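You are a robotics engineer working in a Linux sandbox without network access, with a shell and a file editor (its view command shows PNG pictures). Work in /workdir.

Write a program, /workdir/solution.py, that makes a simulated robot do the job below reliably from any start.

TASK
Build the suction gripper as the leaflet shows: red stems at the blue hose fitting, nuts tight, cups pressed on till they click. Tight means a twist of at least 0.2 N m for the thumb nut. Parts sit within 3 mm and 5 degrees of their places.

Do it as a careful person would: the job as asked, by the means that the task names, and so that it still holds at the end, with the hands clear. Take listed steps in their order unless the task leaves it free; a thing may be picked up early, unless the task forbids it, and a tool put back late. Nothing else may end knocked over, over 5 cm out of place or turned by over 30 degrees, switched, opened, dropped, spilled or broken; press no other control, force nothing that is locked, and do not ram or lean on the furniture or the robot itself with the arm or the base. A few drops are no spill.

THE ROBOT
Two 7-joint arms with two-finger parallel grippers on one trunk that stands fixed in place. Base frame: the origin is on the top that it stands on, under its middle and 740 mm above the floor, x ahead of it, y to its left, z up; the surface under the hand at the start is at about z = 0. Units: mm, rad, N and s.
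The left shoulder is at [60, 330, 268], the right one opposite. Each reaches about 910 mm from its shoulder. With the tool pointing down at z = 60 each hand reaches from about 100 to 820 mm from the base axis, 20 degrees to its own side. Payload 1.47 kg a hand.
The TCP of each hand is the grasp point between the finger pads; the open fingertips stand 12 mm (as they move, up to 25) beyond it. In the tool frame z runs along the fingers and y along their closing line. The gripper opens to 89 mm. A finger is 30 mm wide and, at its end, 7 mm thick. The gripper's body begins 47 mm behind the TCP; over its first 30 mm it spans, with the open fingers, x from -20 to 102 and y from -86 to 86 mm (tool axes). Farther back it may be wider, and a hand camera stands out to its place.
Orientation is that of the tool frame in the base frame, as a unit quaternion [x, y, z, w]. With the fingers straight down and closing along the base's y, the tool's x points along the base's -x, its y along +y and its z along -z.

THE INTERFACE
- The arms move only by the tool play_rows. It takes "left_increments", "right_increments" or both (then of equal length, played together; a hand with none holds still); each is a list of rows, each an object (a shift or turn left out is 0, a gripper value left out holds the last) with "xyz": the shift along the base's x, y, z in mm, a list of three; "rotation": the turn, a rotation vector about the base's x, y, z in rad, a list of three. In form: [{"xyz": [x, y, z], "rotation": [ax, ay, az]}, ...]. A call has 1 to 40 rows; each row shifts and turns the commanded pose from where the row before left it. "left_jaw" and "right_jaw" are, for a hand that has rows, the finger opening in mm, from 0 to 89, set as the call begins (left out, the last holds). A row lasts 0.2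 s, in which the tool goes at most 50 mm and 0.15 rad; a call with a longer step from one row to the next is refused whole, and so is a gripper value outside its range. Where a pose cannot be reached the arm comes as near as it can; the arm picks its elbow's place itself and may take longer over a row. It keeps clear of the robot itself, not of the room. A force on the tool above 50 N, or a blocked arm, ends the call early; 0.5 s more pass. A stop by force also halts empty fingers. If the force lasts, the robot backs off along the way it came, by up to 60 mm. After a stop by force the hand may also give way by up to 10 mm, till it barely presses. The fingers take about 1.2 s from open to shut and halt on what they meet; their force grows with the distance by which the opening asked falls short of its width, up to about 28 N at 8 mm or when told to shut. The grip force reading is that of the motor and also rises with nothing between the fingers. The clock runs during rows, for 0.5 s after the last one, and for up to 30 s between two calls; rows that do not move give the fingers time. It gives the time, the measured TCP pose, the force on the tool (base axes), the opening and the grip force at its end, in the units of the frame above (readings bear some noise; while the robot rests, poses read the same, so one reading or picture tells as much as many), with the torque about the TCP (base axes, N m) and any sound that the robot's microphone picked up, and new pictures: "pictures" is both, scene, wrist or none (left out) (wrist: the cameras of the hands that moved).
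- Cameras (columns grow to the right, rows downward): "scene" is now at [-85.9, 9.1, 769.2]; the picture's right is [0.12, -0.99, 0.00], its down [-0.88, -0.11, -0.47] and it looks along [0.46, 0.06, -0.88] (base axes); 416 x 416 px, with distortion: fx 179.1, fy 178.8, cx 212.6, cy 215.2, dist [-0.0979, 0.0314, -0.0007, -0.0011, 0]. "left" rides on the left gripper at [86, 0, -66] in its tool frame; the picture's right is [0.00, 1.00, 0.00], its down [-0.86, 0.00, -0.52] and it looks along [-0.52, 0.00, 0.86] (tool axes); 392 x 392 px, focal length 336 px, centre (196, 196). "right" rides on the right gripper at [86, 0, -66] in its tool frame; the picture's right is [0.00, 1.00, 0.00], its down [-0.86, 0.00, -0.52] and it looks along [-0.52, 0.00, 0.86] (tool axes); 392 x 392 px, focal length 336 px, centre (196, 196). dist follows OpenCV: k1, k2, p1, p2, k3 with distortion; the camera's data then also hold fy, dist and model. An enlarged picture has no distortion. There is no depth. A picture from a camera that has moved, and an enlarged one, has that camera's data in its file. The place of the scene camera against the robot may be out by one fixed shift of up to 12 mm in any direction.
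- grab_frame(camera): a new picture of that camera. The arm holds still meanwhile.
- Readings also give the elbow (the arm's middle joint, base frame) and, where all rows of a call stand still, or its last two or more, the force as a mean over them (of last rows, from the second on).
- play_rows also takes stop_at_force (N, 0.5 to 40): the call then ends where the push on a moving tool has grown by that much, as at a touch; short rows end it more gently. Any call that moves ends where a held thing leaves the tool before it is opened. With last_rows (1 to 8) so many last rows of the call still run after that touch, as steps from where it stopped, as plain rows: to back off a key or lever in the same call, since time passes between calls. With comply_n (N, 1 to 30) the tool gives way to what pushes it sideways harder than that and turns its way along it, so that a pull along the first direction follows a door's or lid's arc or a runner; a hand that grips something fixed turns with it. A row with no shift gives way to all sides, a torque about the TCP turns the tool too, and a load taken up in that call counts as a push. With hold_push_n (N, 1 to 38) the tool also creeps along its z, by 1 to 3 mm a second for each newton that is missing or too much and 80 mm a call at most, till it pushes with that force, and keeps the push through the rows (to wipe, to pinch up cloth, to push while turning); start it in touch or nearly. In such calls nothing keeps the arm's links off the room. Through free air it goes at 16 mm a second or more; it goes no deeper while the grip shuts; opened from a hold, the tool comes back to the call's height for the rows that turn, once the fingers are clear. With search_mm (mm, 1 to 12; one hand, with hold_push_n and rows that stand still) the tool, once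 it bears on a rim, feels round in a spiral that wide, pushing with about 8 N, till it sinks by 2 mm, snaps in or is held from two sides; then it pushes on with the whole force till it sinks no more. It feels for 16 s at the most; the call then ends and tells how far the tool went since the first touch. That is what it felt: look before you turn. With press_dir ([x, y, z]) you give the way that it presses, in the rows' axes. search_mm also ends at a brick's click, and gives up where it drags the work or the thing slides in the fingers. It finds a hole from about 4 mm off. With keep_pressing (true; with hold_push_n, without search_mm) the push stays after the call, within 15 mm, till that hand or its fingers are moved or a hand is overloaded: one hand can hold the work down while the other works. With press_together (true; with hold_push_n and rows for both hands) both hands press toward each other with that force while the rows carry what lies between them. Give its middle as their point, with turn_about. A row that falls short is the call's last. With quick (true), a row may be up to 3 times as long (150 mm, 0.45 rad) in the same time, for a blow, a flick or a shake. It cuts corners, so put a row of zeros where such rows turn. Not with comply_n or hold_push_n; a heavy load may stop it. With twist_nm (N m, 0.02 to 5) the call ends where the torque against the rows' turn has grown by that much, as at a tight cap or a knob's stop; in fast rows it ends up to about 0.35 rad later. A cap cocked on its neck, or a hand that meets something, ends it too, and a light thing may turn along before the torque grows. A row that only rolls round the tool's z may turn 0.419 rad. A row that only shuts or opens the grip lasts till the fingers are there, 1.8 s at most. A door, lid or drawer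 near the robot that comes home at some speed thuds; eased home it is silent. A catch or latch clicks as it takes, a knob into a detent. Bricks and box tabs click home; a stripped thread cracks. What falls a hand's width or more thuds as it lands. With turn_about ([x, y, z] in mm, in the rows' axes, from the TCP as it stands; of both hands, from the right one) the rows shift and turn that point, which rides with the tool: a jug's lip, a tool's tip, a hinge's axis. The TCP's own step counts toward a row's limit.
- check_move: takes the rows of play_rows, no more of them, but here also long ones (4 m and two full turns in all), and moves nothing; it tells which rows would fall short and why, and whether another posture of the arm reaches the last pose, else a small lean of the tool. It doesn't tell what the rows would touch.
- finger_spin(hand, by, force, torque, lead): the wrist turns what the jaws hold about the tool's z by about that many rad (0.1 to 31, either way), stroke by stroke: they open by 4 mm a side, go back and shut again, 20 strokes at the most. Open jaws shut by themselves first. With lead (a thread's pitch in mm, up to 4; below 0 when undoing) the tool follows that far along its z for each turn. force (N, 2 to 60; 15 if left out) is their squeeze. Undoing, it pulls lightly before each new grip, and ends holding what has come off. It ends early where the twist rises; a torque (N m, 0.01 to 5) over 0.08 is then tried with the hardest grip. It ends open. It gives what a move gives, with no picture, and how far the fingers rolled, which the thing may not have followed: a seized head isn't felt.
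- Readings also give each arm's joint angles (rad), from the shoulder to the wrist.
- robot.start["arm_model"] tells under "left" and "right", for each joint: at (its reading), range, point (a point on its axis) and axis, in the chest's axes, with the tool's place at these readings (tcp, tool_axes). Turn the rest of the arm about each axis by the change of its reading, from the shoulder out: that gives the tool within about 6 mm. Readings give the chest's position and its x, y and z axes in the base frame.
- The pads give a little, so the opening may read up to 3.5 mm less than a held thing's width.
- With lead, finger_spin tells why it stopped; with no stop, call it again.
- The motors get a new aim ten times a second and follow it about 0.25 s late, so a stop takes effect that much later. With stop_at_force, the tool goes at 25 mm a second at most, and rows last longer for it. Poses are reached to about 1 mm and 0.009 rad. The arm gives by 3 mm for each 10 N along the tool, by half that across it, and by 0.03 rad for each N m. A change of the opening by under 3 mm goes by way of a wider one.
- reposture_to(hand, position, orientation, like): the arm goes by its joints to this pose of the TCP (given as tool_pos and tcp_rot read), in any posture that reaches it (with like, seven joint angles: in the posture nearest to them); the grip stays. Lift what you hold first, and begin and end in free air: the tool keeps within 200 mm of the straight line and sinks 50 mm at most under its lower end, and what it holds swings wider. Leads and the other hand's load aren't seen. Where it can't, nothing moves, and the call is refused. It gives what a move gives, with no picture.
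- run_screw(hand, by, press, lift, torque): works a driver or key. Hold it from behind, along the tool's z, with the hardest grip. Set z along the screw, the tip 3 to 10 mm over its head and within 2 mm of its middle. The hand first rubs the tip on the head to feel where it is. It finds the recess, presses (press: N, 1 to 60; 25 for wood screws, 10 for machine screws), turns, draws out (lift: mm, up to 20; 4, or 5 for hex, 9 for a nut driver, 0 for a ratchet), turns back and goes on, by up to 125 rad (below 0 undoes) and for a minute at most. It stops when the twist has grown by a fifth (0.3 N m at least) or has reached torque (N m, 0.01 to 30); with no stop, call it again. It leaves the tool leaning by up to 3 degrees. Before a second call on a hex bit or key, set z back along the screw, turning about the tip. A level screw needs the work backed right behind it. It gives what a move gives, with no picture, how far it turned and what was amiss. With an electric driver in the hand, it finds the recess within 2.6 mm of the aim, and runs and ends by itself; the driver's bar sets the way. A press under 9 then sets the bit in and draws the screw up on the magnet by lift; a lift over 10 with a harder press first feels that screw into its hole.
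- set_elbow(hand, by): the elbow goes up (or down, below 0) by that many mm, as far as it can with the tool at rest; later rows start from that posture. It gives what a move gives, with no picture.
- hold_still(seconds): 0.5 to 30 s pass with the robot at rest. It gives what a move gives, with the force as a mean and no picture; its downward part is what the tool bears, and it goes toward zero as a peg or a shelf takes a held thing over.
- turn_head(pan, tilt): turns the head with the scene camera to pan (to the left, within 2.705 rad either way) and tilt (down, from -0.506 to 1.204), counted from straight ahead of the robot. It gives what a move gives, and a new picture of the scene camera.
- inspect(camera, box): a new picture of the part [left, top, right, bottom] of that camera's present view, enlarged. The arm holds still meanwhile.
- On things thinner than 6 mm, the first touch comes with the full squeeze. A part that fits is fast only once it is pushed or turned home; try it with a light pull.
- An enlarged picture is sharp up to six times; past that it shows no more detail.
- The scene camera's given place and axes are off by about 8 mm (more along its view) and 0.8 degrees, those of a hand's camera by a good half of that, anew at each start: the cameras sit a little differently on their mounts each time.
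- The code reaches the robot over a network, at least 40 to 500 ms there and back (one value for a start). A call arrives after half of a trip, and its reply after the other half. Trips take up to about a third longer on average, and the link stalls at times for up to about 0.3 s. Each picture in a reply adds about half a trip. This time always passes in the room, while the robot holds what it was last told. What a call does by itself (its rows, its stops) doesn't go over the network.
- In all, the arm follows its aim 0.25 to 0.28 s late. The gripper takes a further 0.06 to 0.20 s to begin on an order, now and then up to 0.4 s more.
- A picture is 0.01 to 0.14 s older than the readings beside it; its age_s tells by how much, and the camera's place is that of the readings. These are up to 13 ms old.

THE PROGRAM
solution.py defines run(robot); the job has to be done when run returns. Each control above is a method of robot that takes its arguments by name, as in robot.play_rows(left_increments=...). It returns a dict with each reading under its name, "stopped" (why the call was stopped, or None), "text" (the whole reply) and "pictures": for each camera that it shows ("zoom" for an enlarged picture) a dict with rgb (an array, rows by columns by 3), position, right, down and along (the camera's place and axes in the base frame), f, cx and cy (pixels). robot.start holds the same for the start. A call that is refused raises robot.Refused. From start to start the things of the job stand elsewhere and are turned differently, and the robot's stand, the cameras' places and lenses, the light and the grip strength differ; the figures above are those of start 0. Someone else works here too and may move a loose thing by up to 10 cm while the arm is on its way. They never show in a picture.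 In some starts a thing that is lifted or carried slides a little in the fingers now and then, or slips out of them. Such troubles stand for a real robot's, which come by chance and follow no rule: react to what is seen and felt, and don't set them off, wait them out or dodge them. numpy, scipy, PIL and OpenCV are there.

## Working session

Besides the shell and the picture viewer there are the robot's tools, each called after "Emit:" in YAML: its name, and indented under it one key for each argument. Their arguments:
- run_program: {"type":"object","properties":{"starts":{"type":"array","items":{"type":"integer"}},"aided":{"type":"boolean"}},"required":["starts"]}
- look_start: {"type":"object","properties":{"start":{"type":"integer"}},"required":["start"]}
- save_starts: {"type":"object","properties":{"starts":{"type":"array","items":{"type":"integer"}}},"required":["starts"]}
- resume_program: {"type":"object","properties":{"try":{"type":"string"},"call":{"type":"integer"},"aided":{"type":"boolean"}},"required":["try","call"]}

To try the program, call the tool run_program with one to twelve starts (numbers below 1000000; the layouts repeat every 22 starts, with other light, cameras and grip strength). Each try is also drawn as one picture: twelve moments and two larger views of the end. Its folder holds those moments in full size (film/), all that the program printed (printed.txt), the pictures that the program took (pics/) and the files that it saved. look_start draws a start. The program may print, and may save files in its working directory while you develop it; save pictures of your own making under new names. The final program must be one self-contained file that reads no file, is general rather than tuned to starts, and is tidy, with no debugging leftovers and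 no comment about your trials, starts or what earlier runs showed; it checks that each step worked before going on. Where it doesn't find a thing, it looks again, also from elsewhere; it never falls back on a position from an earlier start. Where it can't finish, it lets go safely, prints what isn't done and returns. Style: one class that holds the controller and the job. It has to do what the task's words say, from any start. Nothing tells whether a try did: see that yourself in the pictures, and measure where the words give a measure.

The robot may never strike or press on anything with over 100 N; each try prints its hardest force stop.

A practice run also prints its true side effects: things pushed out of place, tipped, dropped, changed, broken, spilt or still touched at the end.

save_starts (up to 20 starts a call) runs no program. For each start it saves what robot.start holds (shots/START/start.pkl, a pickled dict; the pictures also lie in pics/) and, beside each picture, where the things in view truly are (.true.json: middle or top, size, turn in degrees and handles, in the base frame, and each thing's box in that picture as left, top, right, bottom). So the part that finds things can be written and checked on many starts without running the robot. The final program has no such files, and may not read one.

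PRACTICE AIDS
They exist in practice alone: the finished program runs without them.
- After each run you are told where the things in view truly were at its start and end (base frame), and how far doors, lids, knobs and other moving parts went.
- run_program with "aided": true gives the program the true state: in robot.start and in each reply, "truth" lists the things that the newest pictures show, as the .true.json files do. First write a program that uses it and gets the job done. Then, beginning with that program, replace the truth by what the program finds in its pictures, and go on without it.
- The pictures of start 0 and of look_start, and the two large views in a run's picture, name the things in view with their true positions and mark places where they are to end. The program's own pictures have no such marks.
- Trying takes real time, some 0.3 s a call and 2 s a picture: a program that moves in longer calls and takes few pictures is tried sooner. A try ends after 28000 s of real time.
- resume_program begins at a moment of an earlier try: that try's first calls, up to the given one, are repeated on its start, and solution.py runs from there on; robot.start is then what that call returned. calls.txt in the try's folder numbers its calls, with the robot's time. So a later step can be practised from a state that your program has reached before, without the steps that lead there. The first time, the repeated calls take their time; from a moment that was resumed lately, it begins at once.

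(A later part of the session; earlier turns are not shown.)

```bash
cd /workdir && cat src/f_room.py src/g_core.py
```

```text
# ---------------------------------------------------------------------------- room for the hand
# A tool pose is (x, y, z, yaw, pitch), see tool_axes. Obstacles are clouds of points.
def axes_of(pose):
    return tool_axes(pose[3], pose[4])


def backed_off(pose, distance):
    return np.r_[pose[:3] - distance * axes_of(pose)[:, 2], pose[3:]]


def fingertip(width):
    """How far the fingertips stand beyond the TCP at this opening."""
    return np.sqrt(55.0 ** 2 - (width / 2 - 9.0) ** 2) - 29.7


def hand_boxes(shut, opened):
    """The hand as boxes (low and high corners, tool frame, y >= 0) while it moves between two openings."""
    inner, outer, tip = shut / 2, opened / 2, fingertip(min(max(shut, 18.0), opened))
    return np.array([[[-15.4, inner, -15], [15.4, outer + 7.5, tip]],
                     [[-10, inner, -20], [10, outer + 14.5, tip - 11]],
                     [[-16, inner - 2, -47], [16, outer + 20, -10]],
                     [[-8, 0, -47], [8, outer + 36, -25]],
                     [[-8, 0, -75], [8, min(outer + 53, 87), -38]],
                     [[-29, 0, -85], [29, 55, -44]],
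                     [[-40, 0, -175], [40, 56, -85]],
                     [[-59, 0, -123], [-30, 20, -80]],
                     [[70, 0, -103], [110, 17, -57]],
                     [[30, 0, -130], [85, 10, -80]],
                     [[-52, 0, -300], [52, 52, -175]]], float)


def box_corners(boxes):
    return np.array([[b[i, 0], s * b[1, 1], b[k, 2]] for b in boxes for i in (0, 1) for s in (-1, 1) for k in (0, 1)])


def gaps(boxes, pose, points):
    """For each box of the hand, its distance to the nearest point."""
    q = (points - pose[:3]) @ axes_of(pose)
    q[:, 1] = np.abs(q[:, 1])
    q = q[(np.abs(q[:, 0]) < 170) & (q[:, 1] < 150) & (q[:, 2] < 130) & (q[:, 2] > -360)]
    if not len(q):
        return np.full(len(boxes), 60.0)
    outside = np.maximum(boxes[:, None, 0] - q, q - boxes[:, None, 1])
    return (np.linalg.norm(np.maximum(outside, 0), axis=2) + np.minimum(outside.max(2), 0)).min(1)


def lowest(boxes, pose):
    return pose[2] + (box_corners(boxes) @ axes_of(pose)[2]).min()


def block_points(pose, half_x, half_y, heights, spacing, x=0.0, y=0.0):
    """The top of a block at the last height, and its outline at the others."""
    gx, gy = np.meshgrid(np.linspace(-half_x, half_x, int(2 * half_x / spacing) + 2),
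                         np.linspace(-half_y, half_y, int(2 * half_y / spacing) + 2))
    rim = (np.abs(gx) == half_x) | (np.abs(gy) == half_y)
    layers = [on_floor_plan(pose, x + gx[rim], y + gy[rim], z) for z in heights[:-1]]
    return np.vstack(layers + [on_floor_plan(pose, x + gx.ravel(), y + gy.ravel(), heights[-1])])


def tube_points(start, end, radius, spacing):
    start, end = np.asarray(start, float), np.asarray(end, float)
    across = cross_axes(unit(end - start))
    angles = np.linspace(0, 2 * np.pi, max(8, int(2 * np.pi * radius / spacing)), endpoint=False)
    ring = radius * np.c_[np.cos(angles), np.sin(angles)] @ across
    line = np.linspace(start, end, int(np.linalg.norm(end - start) / spacing) + 2)
    return np.vstack([(line[:, None] + ring).reshape(-1, 3), end + ring / 2, end])


def cross_axes(axis):
    first = unit(np.cross(axis, UP if abs(axis[2]) < 0.9 else [1.0, 0.0, 0.0]))
    return np.array([first, np.cross(axis, first)])


def fixed_points(manifold, leaflet):
    """The manifold, the leaflet with the wall behind it, and the robot's own feet and mast."""
    clouds = [block_points(manifold, *PLATE_HALF, (27, 38, PLATE_Z), 7), block_points(manifold, 60, 60, (8, 12), 8),
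              tube_points(*on_floor_plan(manifold, np.array([110, 144]), 0, 38), 10, 6)]
    for i, j in CORNERS:
        foot = on_floor_plan(manifold, i * STUD_X, j * ROW_Y, PLATE_Z)
        clouds += [tube_points(foot, foot + UP * SPACER, 6.5, 5), tube_points(foot, foot + UP * STUD, 3, 5)]
    x, y = [g.ravel() for g in np.meshgrid(np.linspace(-1, 1, 41), np.linspace(-1, 1, 31))]
    clouds.append(on_floor_plan(leaflet, (1 + x) * LEAFLET_DEPTH, y * LEAFLET_HALF, (1 - np.abs(x)) * LEAFLET_Z))
    back = on_floor_plan(leaflet, 2 * LEAFLET_DEPTH, 0, 0)
    square = manifold[2] + np.pi / 2 * np.sign(np.sin(leaflet[2] - manifold[2]))
    y, z = [g.ravel() for g in np.meshgrid(np.arange(-900, 901, 25), np.arange(0, 751, 25))]
    clouds.append(on_floor_plan((*back[:2], square), 0, y, z))
    for shoulder in SHOULDER.values():
        foot = shoulder * [1, 1, 0]
        clouds += [tube_points(foot, foot + UP * 10, 66, 9), tube_points(foot, foot + UP * 330, 56, 14),
                   block_points((*foot[:2], 0), 35, 32, (20, 45, 70), 12, x=-85)]
    clouds += [tube_points([0, 0, 0], [0, 0, 12], 48, 9), tube_points([-10, 0, 0], [-10, 0, 760], 36, 14)]
    return np.vstack(clouds)


def wrist_place(hand, pose):
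    along = axes_of(pose)[:, 2]
    out = pose[:3] - 247 * along - SHOULDER[hand]
    return SHOULDER[hand] + out - 76 * unit(out - (out @ along) * along)


def wrist_roll(hand, pose):
    """How far the last joint is from the middle of its range, with the elbow straight up."""
    return wrap(pose[3] - heading(pose[:3] - 150 * axes_of(pose)[:, 2] - SHOULDER[hand]) + np.pi)


def strain(hand, pose):
    """0 for an easy pose of the arm, 1 at the edge of what it can do."""
    out = wrist_place(hand, pose) - SHOULDER[hand]
    span, roll = np.linalg.norm(out), abs(wrist_roll(hand, pose))
    ends = pose[:3] + np.array([[0, 0, -200], [110, 0, -80]]) @ axes_of(pose).T
    body, camera = np.linalg.norm((ends - SHOULDER[OTHER[hand]])[:, :2], axis=1)
    low_wrist = (pose[4] * np.cos(roll) - 0.6) / 0.45
    return max(0.0, (span - 560) / 72, (260 - span) / 110, (150 - np.hypot(*out[:2])) / 90, (roll - 2.1) / 0.85,
               (260 - body) / 65, (200 - camera) / 65, low_wrist)


def eased(start, end, step):
    """Poses from start to end, slow at both ends, no more than `step` mm or 0.14 rad apart."""
    span = max(np.linalg.norm(end[:3] - start[:3]) / step, np.linalg.norm(end[3:] - start[3:]) / 0.14)
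    if span < 0.4:
        return [end]
    count = int(np.ceil(span + 1.2))
    speed = np.minimum(1.0, 0.4 + 0.6 * np.minimum(np.arange(count), np.arange(count)[::-1]))
    return list(start + np.outer(np.cumsum(speed) / speed.sum(), end - start))


# ---------------------------------------------------------------------------- ways to hold a part
CLEARANCE = np.array([1.5, 1.5, 3, 3, 4, 4, 5, 5, 5, 5, 8])
YAWS = np.arange(24) * np.pi / 12
STAND_OFF = (32, 45)
PITCHES = (0.0, -0.25, 0.25, -0.45, 0.45, -0.58, 0.6, -0.68, 0.8, 0.95)


def room_at(boxes, pose, points, way):
    """What is left over the needed clearance, at a pose and on the way out of it."""
    points = points[np.linalg.norm(points - pose[:3], axis=1) < 400]
    room = lowest(boxes[2:], pose) - 4
    for distance in (0, 12, 28, 50):
        if room < 0:
            break
        room = min(room, (gaps(boxes, np.r_[pose[:3] + distance * way, pose[3:]], points) - CLEARANCE).min())
    return room


def grips_on(part, pitches):
    """The ways in which the pads can close on the part without touching what it lies on.

    Yields (cost, the part in the tool frame, the tool poses that hold it so).
    """
    spec, axis = KINDS[part.kind], part.axes[:, 2]
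    (low, high), tip = spec.grip, fingertip(spec.width)
    zone = part.at + np.outer(np.linspace(low, high, 13) - height_of(part.kind) / 2, axis)
    floor = max(0.0, part.at[2] - hang(part.kind, part.axes))
    stands = np.sin(tilt_of(part)) < 0.12
    all_round = stands and not spec.half
    own, shut = part_points(part), hand_boxes(spec.width + 4, spec.width + 4)

    def grip(yaw, pitch, offset):
        square = stands and pitch == 0
        depth = (high - low) / 2 if square else np.clip((high - low) / 2, 6, 8)
        pose = np.r_[zone[6] - tool_axes(yaw, pitch) @ [offset, 0, tip - depth], yaw, pitch]
        pose = backed_off(pose, max(0.0, floor + 1.5 - lowest(shut[:1], pose)) / np.cos(pitch))
        for rise in (0, 4, 8):
            local = (zone - pose[:3] - UP * rise) @ axes_of(pose)
            covered = np.mean((np.abs(local[:, 0]) < 14) & (local[:, 2] < tip - 2) & (local[:, 2] > -12)) * (high - low)
            if covered > 3.5 and (square or gaps(shut, pose, own - UP * rise).min() > 0.5):
                return 0.06 * abs(offset) + abs(pitch) + 0.2 * max(0.0, min(high - low - 2.5, 11) - covered), pose + [0, 0, rise, 0, 0]
        return None, None

    for yaw in (0.0,) if all_round else heading(part.axes[:, 0] if spec.half else axis) + np.array([0, np.pi]):
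        for pitch in pitches:
            for offset in (0, 5, -5, 9, -9) if stands else (0, 4, -4, 8, -8, 12, -12, 16, -16):
                cost, pose = grip(yaw, pitch, offset)
                if pose is not None:
                    yield cost, relative(part, pose[:3], axes_of(pose)), [
                        np.r_[zone[6] + turn(UP * more) @ (pose[:3] - zone[6]), yaw + more, pitch]
                        for more in (YAWS if all_round else (0.0,))]


def righting_pitch(held):
    """The pitch of the tool at which the held part stands upright."""
    pitch = np.arctan2(held.axes[0, 2], -held.axes[2, 2])
    return (pitch + 0.9) % np.pi - 0.9 if held.kind in ("filter", "bar") else pitch


def ways_down(held):
    """(cost, pitch, height of the TCP) for setting a held part down, the more upright the better."""
    spec = KINDS[held.kind]
    boxes = hand_boxes(spec.width, spec.width + 14)
    ways = []
    for pitch in np.arange(-0.7, 1.16, 0.05).round(2):
        pose = np.array([0, 0, 0, 0, pitch])
        part = carried(held, pose[:3], axes_of(pose))
        height = hang(part.kind, part.axes) - part.at[2]
        drop = max(0.0, 1.2 - height - lowest(boxes[:2], pose), 5 - height - lowest(boxes[2:], pose))
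        tilts = spec.tilts
        rest = tilts[np.argmin(np.abs(tilts - tilt_of(part)) - 0.1 * (tilts == 0))]
        amiss = abs(rest - tilt_of(part))
        if drop < 8 and amiss < 0.3:
            ways.append((work_left(rest) + 8 * amiss + 0.35 * drop + 0.5 * abs(pitch) + 6 * max(0, -0.45 - pitch, pitch - 0.9),
                         pitch, height + drop))
    return sorted(ways)


def work_left(tilt):
    return np.interp(tilt, (0, 0.15, 0.5, 1.6, 3.2), (0, 0, 7, 9, 18))


def seats_on(manifold):
    """The parts in their places, in the leaflet's order.

    entry: how far above its place a part first meets another. cover: the number of the seat that hides it later.
    """
    def seat(kind, x, y, foot, entry, cover=None):
        part = make_part(kind, on_floor_plan(manifold, x, y, PLATE_Z + foot + height_of(kind) / 2), turn(UP * manifold[2]))
        part.entry, part.cover = entry, cover
        return part

    stems, corners = {1: "red stem", -1: "grey stem"}, list(enumerate(CORNERS))
    seats = [seat("filter", i * PORT_X, j * ROW_Y, -PORT_DEPTH, PORT_DEPTH, 4 + k) for k, (i, j) in corners]
    seats += [seat(stems[i], i * PORT_X, j * ROW_Y, 0, height_of("filter") - PORT_DEPTH, 8 + k % 2) for k, (i, j) in corners]
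    seats += [seat("bar", 0, j * ROW_Y, SPACER, height_of("red stem") - SPACER, 10 + k) for k, (i, j) in corners[:2]]
    seats += [seat("nut", i * STUD_X, j * ROW_Y, SPACER + SLAB_Z, STUD - SPACER - SLAB_Z) for i, j in CORNERS]
    return seats + [seat("cup", i * PORT_X, j * ROW_Y, height_of(stems[i]) - BARB, BARB) for i, j in CORNERS[::-1]]


def sits_in(seat, view):
    found = fit_part(seat, [view], (0.5, 0.5, 4, 0.03, 0.03, 0.02))
    return found.score > 0.55 and np.linalg.norm(found.at - seat.at) < 2.7 and tilt_of(found) < 0.08


class Builder:
    def __init__(self, robot):
        self.robot = robot
        self.readings = dict(robot.start)
        self.aim = {hand: self.measured(hand) for hand in SHOULDER}
        self.mount = {hand: (CAMERA_AT, CAMERA_AXES) for hand in SHOULDER}
        self.pairs = {hand: [] for hand in SHOULDER}
        self.held = {hand: None for hand in SHOULDER}
        self.scene_shift = np.zeros(3)
        self.manifold = self.leaflet = self.fixed = self.board = None
        self.taken_from = {hand: None for hand in SHOULDER}
        self.loose, self.fitted, self.cluttered, self.failed_grips = [], {}, [], []
        self.seats, self.sounds = [], ""
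        self.lost_at = self.dropped_at = None

    # ------------------------------------------------------------------------ readings and rows
    def call(self, control, **arguments):
        reply = getattr(self.robot, control)(**arguments)
        self.readings.update(reply)
        self.sounds += str(reply.get("heard", ""))
        return reply

    def measured(self, hand):
        return (np.array(self.readings[hand + "_tool_pos"], float),
                Rotation.from_quat(self.readings[hand + "_tcp_rot"]).as_matrix())

    def width(self, hand):
        return self.readings[hand + "_grip_width"]

    def holds(self, hand):
        return self.held[hand] is not None and self.width(hand) > KINDS[self.held[hand].kind].width - 5

    def pose(self, hand):
        """The aim as a tool pose, its yaw counted on from the last joint's reading."""
        at, axes = self.aim[hand]
        yaw = heading(axes[:, 1]) - np.pi / 2
        pose = np.r_[at, yaw, np.arctan2(-axes[:, 2] @ level(yaw), -axes[2, 2])]
        joint = self.readings[hand + "_joint angles"][6] * (1 if hand == "left" else -1)
        nominal = heading(at - SHOULDER[hand]) - np.pi + joint
        pose[3] = nominal + wrap(yaw - nominal)
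        return pose

    def play(self, hand, steps, jaw=None, **options):
        """Plays (shift, turn) steps as the rows of one call. Returns why it stopped early, or None."""
        at, axes = self.aim[hand]
        rows, owed_shift, owed_spin = [], np.zeros(3), np.zeros(3)
        for shift, spin in steps:
            owed_shift, owed_spin = owed_shift + shift, owed_spin + spin
            shift, spin = np.round(owed_shift, 1), np.round(owed_spin, 3)
            at, axes, owed_shift, owed_spin = at + shift, turn(spin) @ axes, owed_shift - shift, owed_spin - spin
            rows.append({"xyz": shift.tolist(), "rotation": spin.tolist()})
        if jaw is not None:
            options[hand + "_jaw"] = float(np.clip(jaw, 0, 89))
        stopped = self.call("play_rows", **{hand + "_increments": rows}, **options)["stopped"]
        now, now_axes = self.measured(hand)
        pushing = "hold_push_n" in options
        if not (stopped or pushing) and (np.linalg.norm(now - at) > 12 or np.linalg.norm(rotvec(now_axes @ axes.T)) > 0.08):
            stopped = "fell short"
        self.aim[hand] = (now, now_axes) if stopped or pushing else (at, axes)
        return stopped

    def steps_to(self, hand, poses):
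        frames = [self.aim[hand]] + [(pose[:3], axes_of(pose)) for pose in poses]
        return [(b[0] - a[0], rotvec(b[1] @ a[1].T)) for a, b in zip(frames, frames[1:])]

    def follow(self, hand, poses, jaw=None, **options):
        for first in range(0, len(poses), 40):
            stopped = self.play(hand, self.steps_to(hand, poses[first:first + 40]), jaw, **options)
            if stopped:
                return stopped
        return None

    def shift(self, hand, by, step, jaw=None, spin=np.zeros(3), **options):
        """Moves straight on from the present aim, `step` mm a row."""
        count = int(np.clip(np.ceil(max(np.linalg.norm(by) / step, np.linalg.norm(spin) / 0.1)), 1, 40))
        return self.play(hand, [(np.asarray(by) / count, spin / count)] * count, jaw, **options)

    def close_in(self, hand, goal, point, way, distances, **options):
        """Brings a point of the tool frame to its place at `goal` from the side `way`, righting the error as it comes."""
        axes = axes_of(goal)
        for distance in distances:
            at, now = self.measured(hand)
            spin = 0.7 * rotvec(axes @ now.T)
            by = goal[:3] + distance * way + axes @ point - (at + turn(spin) @ now @ point)
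            stopped = self.shift(hand, by, max(np.linalg.norm(by) / 3, 1.5), spin=spin, **options)
            if stopped:
                return stopped
        return None

    def set_jaw(self, hand, jaw):
        self.shift(hand, np.zeros(3), 1, jaw)

    def glide(self, hand, goal, step=30.0, jaw=None, **options):
        start = self.pose(hand)
        goal = np.r_[goal[:3], start[3] + wrap(goal[3] - start[3]), goal[4]]
        return self.follow(hand, eased(start, goal, step), jaw, **options)

    def trust_readings(self, hand, share):
        """Draws the remembered aim towards the measured pose, so that the two don't drift apart."""
        (at, axes), (now, now_axes) = self.aim[hand], self.measured(hand)
        self.aim[hand] = (at + share * (now - at), turn(share * rotvec(now_axes @ axes.T)) @ axes)

    # ------------------------------------------------------------------------ getting about
    def obstacles(self, hand, but=(), arm=True):
        other = OTHER[hand]
        at, axes = self.measured(other)
        elbow, wrist = np.array(self.readings[other + "_elbow"]), at - 247 * axes[:, 2]
        clouds = [self.fixed, tube_points(SHOULDER[other], elbow, 70, 25), tube_points(elbow, wrist, 65, 25),
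                  tube_points(wrist, at, 75, 25), tube_points(at - 80 * axes[:, 2], at + axes @ [110, 0, -80], 30, 20)]
        clouds = clouds if arm else clouds[:1]
        if self.board is not None:
            clouds.append(part_points(self.board))
        parts = self.loose + list(self.fitted.values())
        return np.vstack(clouds + [part_points(p) for p in parts if not any(p is q for q in but)])

    def boxes(self, hand, jaw=None):
        width = self.width(hand)
        boxes = hand_boxes(*sorted((width, width if jaw is None else jaw)))
        if self.held[hand] is not None:
            points = part_points(self.held[hand])
            points[:, 1] = np.abs(points[:, 1])
            boxes = np.vstack([boxes, [[points.min(0) * [1, 0, 1], points.max(0)]]])
        return boxes

    def route(self, hand, goal, jaw=None):
        """Rows up, across and down to the goal, as low as is safe, that keep the last joint within its range."""
        start, shoulder = self.pose(hand), SHOULDER[hand]
        bearing = [heading(pose[:3] - shoulder) for pose in (start, goal)]
        goal = goal.copy()
        goal[3] += 2 * np.pi * np.round((bearing[1] - np.pi + wrist_roll(hand, goal) - goal[3]) / (2 * np.pi))
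        radius = [np.linalg.norm((pose[:3] - shoulder)[:2]) for pose in (start, goal)]
        boxes, points = self.boxes(hand, jaw), self.obstacles(hand)
        least = min(12.0, *[gaps(boxes, pose, points).min() - 1 for pose in (start, goal)])
        step = 45.0 if self.held[hand] is None else 32.0
        near = np.linalg.norm(goal[:2] - start[:2]) < 40
        floor = 0 if near else 85 - min(lowest(boxes, pose) - pose[2] for pose in (start, goal))
        best = None
        for height in (0, 150, 185, 225, 270, 330, 400):
            for bend in (0.0, 1.0):
                ends = [np.r_[p[:2], max(p[2], floor, height, min(start[2], goal[2])), p[3:]] for p in (start, goal)]
                length = np.hypot(radius[1] - radius[0], max(radius) * (bearing[1] - bearing[0]))
                spin = np.linalg.norm(ends[1][3:] - ends[0][3:])
                span = 1.03 * max(np.hypot(length, ends[1][2] - ends[0][2]) / step, spin / 0.14)
                across = []
                for t, *_ in eased(np.zeros(5), np.eye(5)[0], 1 / max(span, 0.1)):
                    pose = ends[0] + t * (ends[1] - ends[0])
                    arc = shoulder + np.interp(t, (0, 1), radius) * level(np.interp(t, (0, 1), bearing))
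                    pose[:2] += bend * (arc[:2] - pose[:2])
                    across.append(pose)
                path = [p for a, b in ((start, ends[0]), (ends[1], goal)) for p in
                        (across if a is ends[1] else []) + (eased(a, b, step) if abs(a[2] - b[2]) > 1 else [])]
                hardest = max(strain(hand, pose) for pose in path)
                if hardest > max(1.0, strain(hand, start) + 0.05, strain(hand, goal) + 0.05):
                    continue
                room = min(gaps(boxes, pose, points).min() for pose in path)
                if room >= least:
                    return path
                if room > 2 and (best is None or room > best[0]):
                    best = (room, path)

    def can_follow(self, hand, path):
        path = path[::-1][::1 + len(path) // 30][::-1]
        rows = [{"xyz": shift.tolist(), "rotation": spin.tolist()} for shift, spin in self.steps_to(hand, path)]
        return hand + " hand would fall short" not in self.robot.check_move(**{hand + "_increments": rows})

    def raise_elbow(self, hand):
        """Brings the elbow back over the line from shoulder to wrist, away from the walls and the mast."""
        out = unit((wrist_place(hand, self.pose(hand)) - SHOULDER[hand]) * [1, 1, 0])
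        if abs(np.cross(out, self.readings[hand + "_elbow"] - SHOULDER[hand])[2]) > 45:
            self.call("set_elbow", hand=hand, by=300)

    def travel(self, hand, goal, jaw=None, onward=()):
        """Goes to the goal if it can, and if it could go on from there to the poses `onward`."""
        path = self.route(hand, goal, jaw)
        if not path or not self.can_follow(hand, [*path, *onward]):
            return False
        bearings = np.unwrap([heading(wrist_place(hand, pose) - SHOULDER[hand]) for pose in path])
        swept = np.cumsum(np.abs(np.diff(bearings, prepend=bearings[0])))
        legs = np.floor(swept / (swept[-1] + 1e-6) * np.ceil(swept[-1] / 0.9))
        for leg in np.unique(legs):
            stopped = self.follow(hand, [pose for pose, k in zip(path, legs) if k == leg], jaw)
            self.raise_elbow(hand)
            if stopped:
                return False
        self.trust_readings(hand, 0.5)
        return True

    def reach(self, hand, goal, jaw=None, onward=()):
        self.make_room(OTHER[hand], goal)
        return self.travel(hand, goal, jaw, onward)

    def make_room(self, hand, goal):
        """Parks this hand away from the manifold and from where the other arm is going."""
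        busy = np.vstack([np.linspace(SHOULDER[OTHER[hand]], goal[:3], 8)[:, :2], self.manifold[:2]])

        def distance(pose):
            arm = np.linspace(SHOULDER[hand], pose[:3], 4)[2:, :2]
            return min(np.linalg.norm(busy[:, None] - arm, axis=2).min(), 380.0)

        start = self.pose(hand)
        if distance(start) >= 330:
            return
        roll = np.clip(wrist_roll(hand, start), -2.0, 2.0)
        spots = [np.r_[(SHOULDER[hand] + r * level(a))[:2], 320.0, a - np.pi + roll, 0.0]
                 for r in (300, 400) for a in np.arange(-1.8, 1.81, 0.15)]
        spots.sort(key=lambda pose: 0.1 * np.linalg.norm(pose[:2] - start[:2]) - distance(pose))
        points = self.obstacles(hand)
        for spot in spots:
            if distance(spot) < distance(start) + 25:
                return
            if gaps(self.boxes(hand), spot, points).min() > 35 and self.travel(hand, spot):
                return

    # ------------------------------------------------------------------------ cameras
    def stated_tool(self, picture):
        view = make_view(picture)
        axes = view.axes @ CAMERA_AXES.T
        return view.at - axes @ CAMERA_AT, axes

    def hand_view(self, hand, picture):
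        """The picture with its camera's true place: the stated one, tied to the readings and the measured mount."""
        at, axes = self.stated_tool(picture)
        pairs = self.pairs[hand]
        if pairs:
            tilt = turn(np.mean([rotvec(read[1] @ stated[1].T) for read, stated in pairs], 0))
            at, axes = tilt @ at + np.mean([read[0] - tilt @ stated[0] for read, stated in pairs], 0), tilt @ axes
        view = make_view(picture, at + axes @ self.mount[hand][0], axes @ self.mount[hand][1])
        view.tool, view.width = (at, axes), self.width(hand)
        return view

    def picture(self, camera, eye=None, place=None, radius=None):
        """A new picture; with a place, enlarged to that radius round it as seen from `eye`."""
        if place is None:
            return self.call("grab_frame", camera=camera)["pictures"][camera]
        size = eye.rgb.shape[0]
        half = int(np.clip(eye.f * radius / np.linalg.norm(place - eye.at), size / 12, size / 2))
        u, v = np.clip(np.round(project(eye, place)), half, size - half).astype(int).tolist()
        return self.call("inspect", camera=camera, box=[u - half, v - half, u + half, v + half])["pictures"]["zoom"]

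    def eye(self, hand, tool=None):
        at, axes = tool or self.measured(hand)
        return Record(at=at + axes @ self.mount[hand][0], axes=axes @ self.mount[hand][1], f=CAMERA_F,
                      centre=np.full(2, CAMERA_PX / 2 - 0.5), rgb=np.empty((CAMERA_PX, CAMERA_PX, 0)))

    def look(self, hand, place=None, radius=None):
        return self.hand_view(hand, self.picture(hand, self.eye(hand), place, radius))

    def look_from_head(self, place=None, radius=None):
        view = make_view(self.picture("scene", self.head, place, radius))
        view.at = view.at + self.scene_shift
        return view

    # ------------------------------------------------------------------------ finding the work
    def find_bench(self):
        pan, tilt = self.readings["head pan, tilt"]
        picture = self.robot.start["pictures"]["scene"]
        for turned in (0.0, 0.3, -0.3, None):
            self.head = make_view(picture)
            self.manifold = find_manifold(self.head, np.array([330.0, 0.0]), 340)
            self.leaflet = None if self.manifold is None else find_leaflet(self.head, self.manifold)
            if self.leaflet is not None:
                self.fixed = fixed_points(self.manifold, self.leaflet)
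                return
            if turned is None:
                raise RuntimeError("the manifold and its leaflet were not found")
            for hand, side in (("left", 1), ("right", -1)):
                self.glide(hand, self.pose(hand) + [-20, side * 40, 30, 0, 0])
            picture = self.call("turn_head", pan=pan + turned, tilt=tilt)["pictures"]["scene"]

    def calibrate(self, hand):
        """Measures where the camera sits on the hand, and the manifold's pose, from views of the four ports."""
        manifold, shots = self.manifold, []
        way = -1 if wrist_roll(hand, self.pose(hand)) > 0 else 1
        plan = [(0, 0, 215, -2.0), (-60, 0, 165, -2.0), (60, 0, 165, -1.4), (0, 0, 100, -0.5), (-40, -40, 190, 0.6),
                (40, 0, 120, 1.6), (0, 0, 200, 1.0), (-50, 0, 140, 0.0), (50, 0, 140, -1.0)]
        for x, y, height, roll in plan:
            at = on_floor_plan(manifold, x, y, PLATE_Z + height)
            pose = np.r_[at, heading(at - SHOULDER[hand]) - np.pi + way * roll, 0.0]
            if strain(hand, pose) > 0.9 or not self.reach(hand, pose, 89):
                continue
            self.call("hold_still", seconds=0.5)
            picture = self.picture(hand, self.eye(hand), np.r_[manifold[:2], PLATE_Z], 75 if shots else 110)
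            self.pairs[hand].append((self.measured(hand), self.stated_tool(picture)))
            view = self.hand_view(hand, picture)
            seen = find_ports(view, manifold)
            rims = {} if seen is None else {k: rim_centre(view, p) for k, p in enumerate(port_places(seen))}
            rims = {k: unit((p - view.at) @ view.axes) for k, p in rims.items() if p is not None}
            if len(rims) >= 2:
                shots.append((picture, rims))
                manifold = seen
            if len(shots) >= 6:
                break
        if len(shots) < 4:
            raise RuntimeError(f"the {hand} camera could not be measured on the manifold")
        sightings = [(*self.hand_view(hand, picture).tool, k, ray) for picture, rims in shots for k, ray in rims.items()]
        self.mount[hand], manifold, error = solve_mount(sightings, manifold)
        if error > 0.6:
            raise RuntimeError(f"the views of the {hand} camera do not agree")
        self.manifold = manifold
```

```bash
cd /workdir && cat src/h_track.py src/i_handle.py
```

```text
    def survey(self):
        """Ties the head's camera to the manifold, and looks over the bench with it."""
        middle = np.r_[self.manifold[:2], PLATE_Z]
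        for hand in SHOULDER:
            self.make_room(hand, middle)
        view = self.look_from_head(middle, 170)
        seen = find_ports(view, self.manifold)
        if seen is not None:
            self.scene_shift = self.scene_shift + np.r_[self.manifold[:2] - seen[:2], 0]
        view = self.look_from_head(on_floor_plan(self.leaflet, 40, 0, 110), 280)
        self.leaflet = find_leaflet(view, self.manifold, self.leaflet)
        self.fixed = fixed_points(self.manifold, self.leaflet)
        self.board = find_board(self.look_from_head(on_floor_plan(self.manifold, 280, 0, 0), 300), self.manifold, self.leaflet)
        for view in self.head_views():
            self.note(view)

    def head_views(self):
        for x in (0, 350, -350):
            for y in (-130, 120):
                yield self.look_from_head(on_floor_plan(self.manifold, x, y, 0), 215)

    # ------------------------------------------------------------------------ keeping track of the loose parts
    def taken(self):
        return [*self.fitted.values(), *(carried(part, *self.measured(hand)) for hand, part in self.held.items() if part)]

    def is_loose(self, part):
        return any(other is part for other in self.loose)

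    def forget(self, part):
        self.loose = [other for other in self.loose if other is not part]

    def in_sight(self, view, part, share=0.9):
        points = part_points(part)
        shown = in_picture(view, project(view, points), 3) & ~behind_fingers(view, points)
        shown &= ~out_of_sight(view.at, points + UP, self.manifold, self.leaflet)
        return shown.mean() > share

    def note(self, view, thorough=False):
        """Brings the list of loose parts up to date with a picture."""
        close = hasattr(view, "tool")
        error = 4.0 if close else 8.0
        seen = detect(view, KIT, self.manifold, self.leaflet, self.taken(), thorough)
        for part in list(self.loose):
            alike = [other for other in seen if other.kind == part.kind and separation(other, part) < 22]
            again = min(alike, key=lambda other: separation(other, part), default=None)
            seen = [other for other in seen if other is not again]
            if again is not None and again.score > (0.3 if KINDS[part.kind].hue is not None else 0.5):
                moved = np.linalg.norm(again.at - part.at) > 3 * error
                if again.score > 0.62 and (moved or error <= part.error) and self.in_sight(view, again, 0.7):
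                    vars(part).update(vars(again), error=error)
            elif close and self.in_sight(view, part) and (KINDS[part.kind].hue is None or filling(part, view) < 0.2):
                covers = [other for other in self.loose + self.taken() if other is not part and other.kind != "bar"]
                if part.kind == "bar" or not any(crosses(view.at, part.at, other) for other in covers):
                    self.forget(part)
        for part in seen:
            if part.score > {"grey stem": 0.68, "bar": 0.62}.get(part.kind, 0.55) - 0.13 * thorough:
                part.error = error
                self.loose.append(part)
        if close and self.board is not None and self.in_sight(view, self.board, 0.3):
            board = fit_part(self.board, [view], (4, 4, 0.02, 0.002, 0.002, 0.03), reaches=(8, 5, 3, 2))
            self.board = board if board.score > 0.4 else self.board

    def go_and_look(self, hand, place, distance, yaw=None, unlike=None, radius=None):
        """A view of the place, taken near this yaw and from another side than the view `unlike`; None if there is none."""
        self.make_room(OTHER[hand], place)
        yaw, now = self.pose(hand)[3] if yaw is None else yaw, self.pose(hand)[3]
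        jaw = 89 if self.held[hand] is None else None
        boxes, points, options = self.boxes(hand, jaw), self.obstacles(hand), []
        for far in (1.0, 1.25, 1.55):
            for pitch in (0.0, -0.3, 0.3, -0.55):
                for aside in YAWS - np.pi:
                    axes = tool_axes(yaw + aside, pitch)
                    along = axes @ CAMERA_AXES[:, 2]
                    eye = place - distance * far * along
                    pose = np.r_[eye - axes @ CAMERA_AT, yaw + aside, pitch]
                    if strain(hand, pose) < 0.92 and (unlike is None or along @ unit(place - unlike.at) < 0.91):
                        swing = abs(wrist_roll(hand, pose) - wrist_roll(hand, np.r_[pose[:3], now, 0]))
                        cost = 0.6 * abs(aside) + 0.15 * swing + 2 * abs(pitch) + 3 * far + 2 * strain(hand, pose) ** 2
                        options.append((cost, pose, eye))
        failed = []
        for _, pose, eye in sorted(options, key=lambda option: option[0]):
            ring = place + [[0, 0, 6], [7, 0, 0], [-7, 0, 0], [0, 7, 0], [0, -7, 0]]
            if place[2] < PLATE_Z and out_of_sight(eye, ring, self.manifold, self.leaflet).sum() > 1:
                continue
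            if len(failed) < 8 and all(np.linalg.norm(eye - other) > 60 for other in failed):
                if lowest(boxes, pose) > 72 and gaps(boxes, pose, points).min() > 12:
                    if self.reach(hand, pose, jaw):
                        return self.look(hand, place if radius else None, radius)
                    failed.append(eye)
        return None

    def nearest_hand(self, place):
        return min(SHOULDER, key=lambda hand: abs(np.linalg.norm((place - SHOULDER[hand])[:2]) - 330))

    def look_about(self, place, thorough=False):
        first = self.nearest_hand(place)
        for hand in (first, OTHER[first]):
            view = self.held[hand] is None and self.go_and_look(hand, place, 330)
            if view:
                return self.note(view, thorough)

    def search(self, kind, near):
        """Looks for a part of this kind: round `near`, from the head, and then all over the bench with the hands."""
        def known():
            return any(part.kind == kind for part in self.loose)

        for thorough in (False, True):
            if near is not None:
                self.look_about(near * [1, 1, 0], True)
            if not known():
                for hand in SHOULDER:
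                    self.make_room(hand, np.r_[self.manifold[:2], PLATE_Z])
            for view in () if known() else self.head_views():
                self.note(view, thorough or near is not None)
                if known():
                    return
            side = 1 if kind in ("filter", "cup") else -1
            rows = ((-200, 0, 170), (-280, -100, 90))[thorough]
            places = [on_floor_plan(self.manifold, side * x, y, 0) for k, x in enumerate((230, 460, 0, -230, -460, 660, -660))
                      for y in rows[::(1, -1)[k % 2]]]
            for place in places:
                if known():
                    return
                self.look_about(place, thorough or near is not None)
        if not known():
            raise RuntimeError(f"no {kind} is to be found")

    def examine(self, part, hand, yaw=None):
        """Measures a part and its neighbours from two sides. Returns whether it is there."""
        distance, views = 290 if part.kind == "bar" else 185, []
        yaws = [None, None] if yaw is None else [yaw + 0.9 * np.sign(wrap(self.pose(hand)[3] - yaw)), yaw]
        for yaw in yaws:
            unlike = views[0] if views else None
            view = self.go_and_look(hand, part.at, distance, yaw, unlike) or self.go_and_look(OTHER[hand], part.at, distance, None, unlike)
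            if view is None:
                self.forget(part)
            else:
                self.note(view)
            if not self.is_loose(part):
                return False
            views.append(view)
        for other in self.loose:
            near = min(separation(other, part), separation(part, other)) < 85
            if other is part or near and all(self.in_sight(view, other, 0.7) for view in views):
                found = locate(other, views)
                if found.score > (0.55 if KINDS[other.kind].hue is None else 0.45):
                    vars(other).update(vars(found))
                elif other is part:
                    self.forget(part)
        for other in sorted(self.loose, key=lambda other: (other is not part, other.error)):
            for twin in self.loose if self.is_loose(other) else ():
                if twin is not other and twin.kind == other.kind and separation(twin, other) < radius_of(other.kind):
                    self.forget(twin)
        return self.is_loose(part)

    # ------------------------------------------------------------------------ taking and setting down
    def grips(self, part, seat, but=()):
        """The ways to take a part, the best first; `direct` ones go straight to the seat, the others back to the bench."""
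        width, queue = KINDS[part.kind].width, []
        for cost, held, poses in grips_on(part, PITCHES if tilt_of(part) < 0.2 else np.arange(-6, 11) / 10):
            lean = abs(righting_pitch(held))
            plans = [(False, 2.5 + 5 * (part.kind == "bar") + way[0]) for way in ways_down(held)[:1]]
            if seat is not None and lean < (0.2 if part.kind == "nut" else 1.5):
                plans.append((True, 2 * lean + 3 * (lean > 0.2)))
            for hand, pose in ((hand, pose) for hand in SHOULDER for pose in poses):
                effort = strain(hand, pose)
                if effort < 0.97:
                    swing = abs(wrist_roll(hand, pose) - wrist_roll(hand, self.pose(hand)))
                    total = cost + 3 * effort ** 2 + 0.1 * swing + np.linalg.norm(pose[:2] - SHOULDER[hand][:2]) / 500
                    queue += [Record(cost=total + extra + more, hand=hand, pose=pose, jaw=width + spare, held=held, direct=direct)
                              for direct, extra in plans for spare, more in ((15, 0.0), (7, 0.8))]
        queue = sorted((grip.cost, k, False, grip) for k, grip in enumerate(queue))
        points, seatable = self.obstacles("left", [part, *but], arm=False), {}
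        while queue:
            cost, k, checked, grip = heapq.heappop(queue)
            if any(hand == grip.hand and np.linalg.norm((grip.pose - pose) * [1, 1, 1, 0, 160]) < 14
                   and abs(wrap(grip.pose[3] - pose[3])) < 0.4 for hand, pose in self.failed_grips):
                continue
            if checked:
                yield grip
                continue
            room = room_at(hand_boxes(width, grip.jaw), grip.pose, points, -axes_of(grip.pose)[:, 2])
            key = grip.hand, id(grip.held)
            if room >= 0 and grip.direct and key not in seatable:
                seatable[key] = self.seat_pose(grip.hand, grip.held, seat) is not None
            if room >= 0 and (not grip.direct or seatable[key]):
                heapq.heappush(queue, (cost + 4 / (1 + min(room, 10)) - 4 / 11, k, True, grip))

    def best_grip(self, part, seat, but=()):
        return next(self.grips(part, seat, but), None)

    def approach(self, part, grip):
        self.failed_grips.append((grip.hand, grip.pose))
        return self.reach(grip.hand, backed_off(grip.pose, STAND_OFF[part.kind.endswith("stem")]), grip.jaw, [grip.pose])

    def take(self, part, grip):
        """From just before the part, grips it and lifts it. Returns whether the hand holds it."""
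        hand, pose, width = grip.hand, grip.pose, KINDS[part.kind].width
        way, tip = -axes_of(pose)[:, 2], np.array([0, 0, fingertip(width)])
        view = self.look(hand, *(() if part.kind == "bar" else (part.at, 45)))
        again = fit_part(part, [view], (1.0, 1.0, 0.2, 0.01, 0.01, 0.01), reaches=(2, 1.2, 1))
        if again.score < min(0.4, 0.6 * part.score):
            self.failed_grips.pop()
            part.error = 8.0
            self.note(self.look(hand))
            self.glide(hand, backed_off(pose, 90))
            return False
        pose = np.r_[pose[:3] + (again.at - part.at) * [1, 1, 0], pose[3:]]
        if self.close_in(hand, pose, tip, way, (9, 0), stop_at_force=4):
            self.glide(hand, backed_off(pose, 90))
            part.error = 8.0
            return False
        self.set_jaw(hand, 0)
        held = relative(again, *self.measured(hand))
        held.at[1] = 0.0
        self.forget(part)
        if not width - 5 < self.width(hand) < width + 3:
            self.let_go(hand, grip.jaw + 6, way)
            part.error = 8.0
            self.loose.append(part)
            return False
        self.held[hand], self.taken_from[hand] = held, pose
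        self.shift(hand, 6 * UP, 3)
        self.glide(hand, backed_off(self.pose(hand), STAND_OFF[part.kind.endswith("stem")]), 15)
        if not self.check_held(hand):
            return False
        self.failed_grips = []
        return True

    def check_held(self, hand):
        """Measures anew how the part sits in the fingers. Returns whether it is still there."""
        held = self.held[hand]
        if self.holds(hand):
            expected = carried(held, *self.measured(hand))
            view = self.look(hand, *(() if held.kind == "bar" else (expected.at, 16 + 0.6 * height_of(held.kind))))
            expected = carried(held, *view.tool)
            fits = [fit_part(expected, [view], (shift, 0.25, shift, 0.005, tilt, 0.005), view.tool[1], reaches)
                    for shift, tilt, reaches in ((0.4, 0.01, (1.5, 1.2, 1)), (4, 0.01, (8, 6, 4, 3, 2, 1.2, 1)),
                                                 (4, 0.2, (8, 6, 4, 3, 2, 1.2, 1)))]
            best = fits[np.argmax([fit.score - 0.08 * k for k, fit in enumerate(fits)])]
            self.held[hand] = relative(best, *view.tool)
            self.held[hand].score = best.score
            return True
        if held is not None:
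            self.held[hand], self.dropped_at = None, self.measured(hand)[0] + self.measured(hand)[1] @ held.at
        return False

    def let_go(self, hand, jaw, way=UP, distance=45):
        self.set_jaw(hand, jaw)
        self.held[hand] = None
        self.shift(hand, 12 * way, 6)
        self.shift(hand, (distance - 12) * way, 17)

    def free_spots(self, hand, held, but=()):
        """(pose of the tool, place) for setting the held part down on the open bench, the best first."""
        boxes = hand_boxes(KINDS[held.kind].width, KINDS[held.kind].width + 14)
        points = self.obstacles(hand, but, arm=False)
        low = np.vstack([points[points[:, 2] < 90][:, :2], *self.cluttered])
        local = np.mgrid[-420:421:30, -300:151:30].reshape(2, -1)
        places = on_floor_plan(self.manifold, *local, 0)
        places = places[places[:, 0] > 110]
        space = cKDTree(low).query(places[:, :2])[0] - (95 if held.kind == "bar" else 0)
        here, options = self.measured(hand)[0], []
        for place, clear in zip(places[space > 50], space[space > 50]):
            reach = [np.linalg.norm((place - shoulder)[:2]) for shoulder in SHOULDER.values()]
            cost = np.linalg.norm(place - here) / 500 + 60 / min(clear, 110) + sum(max(0, 290 - r, r - 560) for r in reach) / 80
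            cost += max(0, 240 - np.linalg.norm(place)) / 60
            options.append((cost, place))
        spots = []
        for cost, place in sorted(options, key=lambda option: option[0])[:25]:
            for extra, pitch, height in ways_down(held)[:3]:
                for yaw in YAWS[::2]:
                    pose = np.r_[place[:2] - (tool_axes(yaw, pitch) @ held.at)[:2], height, yaw, pitch]
                    swing = abs(wrist_roll(hand, pose) - wrist_roll(hand, self.pose(hand)))
                    roll = max(0.0, abs(wrist_roll(hand, pose)) - 1.0) * (abs(pitch) > 0.3)
                    if strain(hand, pose) < 0.85:
                        spots.append((cost + extra + 2 * strain(hand, pose) ** 2 + 0.1 * swing + roll, pose, place))
        for _, pose, place in sorted(spots, key=lambda spot: spot[0]):
            if all(np.linalg.norm(place[:2] - other) > 45 for other in self.cluttered) and room_at(boxes, pose, points, UP) > 10:
                yield pose, place

    def set_down(self, hand):
        """Sets the held part down on bare bench, as upright as the grip allows, or else where it came from."""
        bare = None
        for pose, place in islice(self.free_spots(hand, self.held[hand]), 12):
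            if self.holds(hand) and (bare is None or np.linalg.norm(bare - place) > 1):
                view = self.go_and_look(hand, place, 260, pose[3])
                if view is None or not is_bare(view, place, self.taken()):
                    self.cluttered.append(place[:2])
                    continue
                bare = place
            if self.holds(hand) and self.reach(hand, pose + [0, 0, 30, 0, 0], onward=[pose]) and self.check_held(hand):
                ways = ways_down(self.held[hand]) or [(0, *pose[[4, 2]])]
                _, pitch, height = min(ways, key=lambda way: way[0] + 5 * abs(way[1] - pose[4]))
                return self.put_down(hand, np.r_[pose[:2], height, pose[3], pitch])
        pose = self.taken_from[hand]
        if self.check_held(hand):
            if not self.reach(hand, backed_off(pose, 45) + [0, 0, 7, 0, 0]):
                raise RuntimeError("there is no place to set a part down")
            self.put_down(hand, pose)

    def put_down(self, hand, pose):
        self.glide(hand, pose + [0, 0, 7, 0, 0], 10, stop_at_force=4)
        self.shift(hand, UP * (pose[2] - 0.7 - self.measured(hand)[0][2]), 1.2, stop_at_force=2)
        part = carried(self.held[hand], *self.measured(hand))
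        part.error = 8.0
        self.let_go(hand, KINDS[part.kind].width + 14, unit(UP - axes_of(pose)[:, 2]), 60)
        self.loose.append(part)

    def in_the_way(self, part, seat):
        """A loose part that lies on this one, or that keeps the fingers from it."""
        near = [other for other in self.loose if other is not part and other.kind != "bar" and separation(other, part) < 70]
        for other in near if part.kind == "bar" else ():
            local = np.abs((part_points(other) - part.at) @ part.axes)
            if np.any(np.all(local[:, :2] < np.add(KINDS["bar"].half, 4), 1)):
                return other

        def can_take(but):
            grip = self.best_grip(part, seat, but)
            return grip is not None and (grip.direct or part.kind != "bar")

        if not near or can_take([]) or not can_take(near):
            return None
        return next((other for other in near if can_take([other])), min(near, key=lambda other: separation(other, part)))

    def fetch(self, seat):
        """Takes a part for this seat, first moving and turning it, or what is in its way, as needed.

        Returns the hand that holds it, or None if something fell on the way.
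        """
        blocker, snags = None, Counter()

        def trouble(part):
            return np.linalg.norm(part.at - seat.at) / 300 + work_left(tilt_of(part)) / 30 - part.score + snags[id(part)]

        for _ in range(20):
            if self.dropped_at is not None:
                return None
            if not any(part.kind == seat.kind for part in self.loose):
                self.search(seat.kind, self.lost_at)
            self.lost_at = None
            part = blocker or min((part for part in self.loose if part.kind == seat.kind), key=trouble)
            aim = None if blocker else seat
            grip, blocker = self.best_grip(part, aim), None
            if not self.examine(part, grip.hand if grip else self.nearest_hand(part.at), grip and grip.pose[3]):
                self.lost_at = part.at
                continue
            snags[id(part)] += 0.3
            blocker = self.in_the_way(part, aim)
            if blocker:
                continue
            grip = next((grip for grip in islice(self.grips(part, aim), 16) if self.approach(part, grip)), None)
            if grip is None:
                self.failed_grips = []
            elif self.take(part, grip):
                if grip.direct:
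                    return grip.hand
                self.set_down(grip.hand)
        raise RuntimeError(f"no {seat.kind} could be picked up")
```

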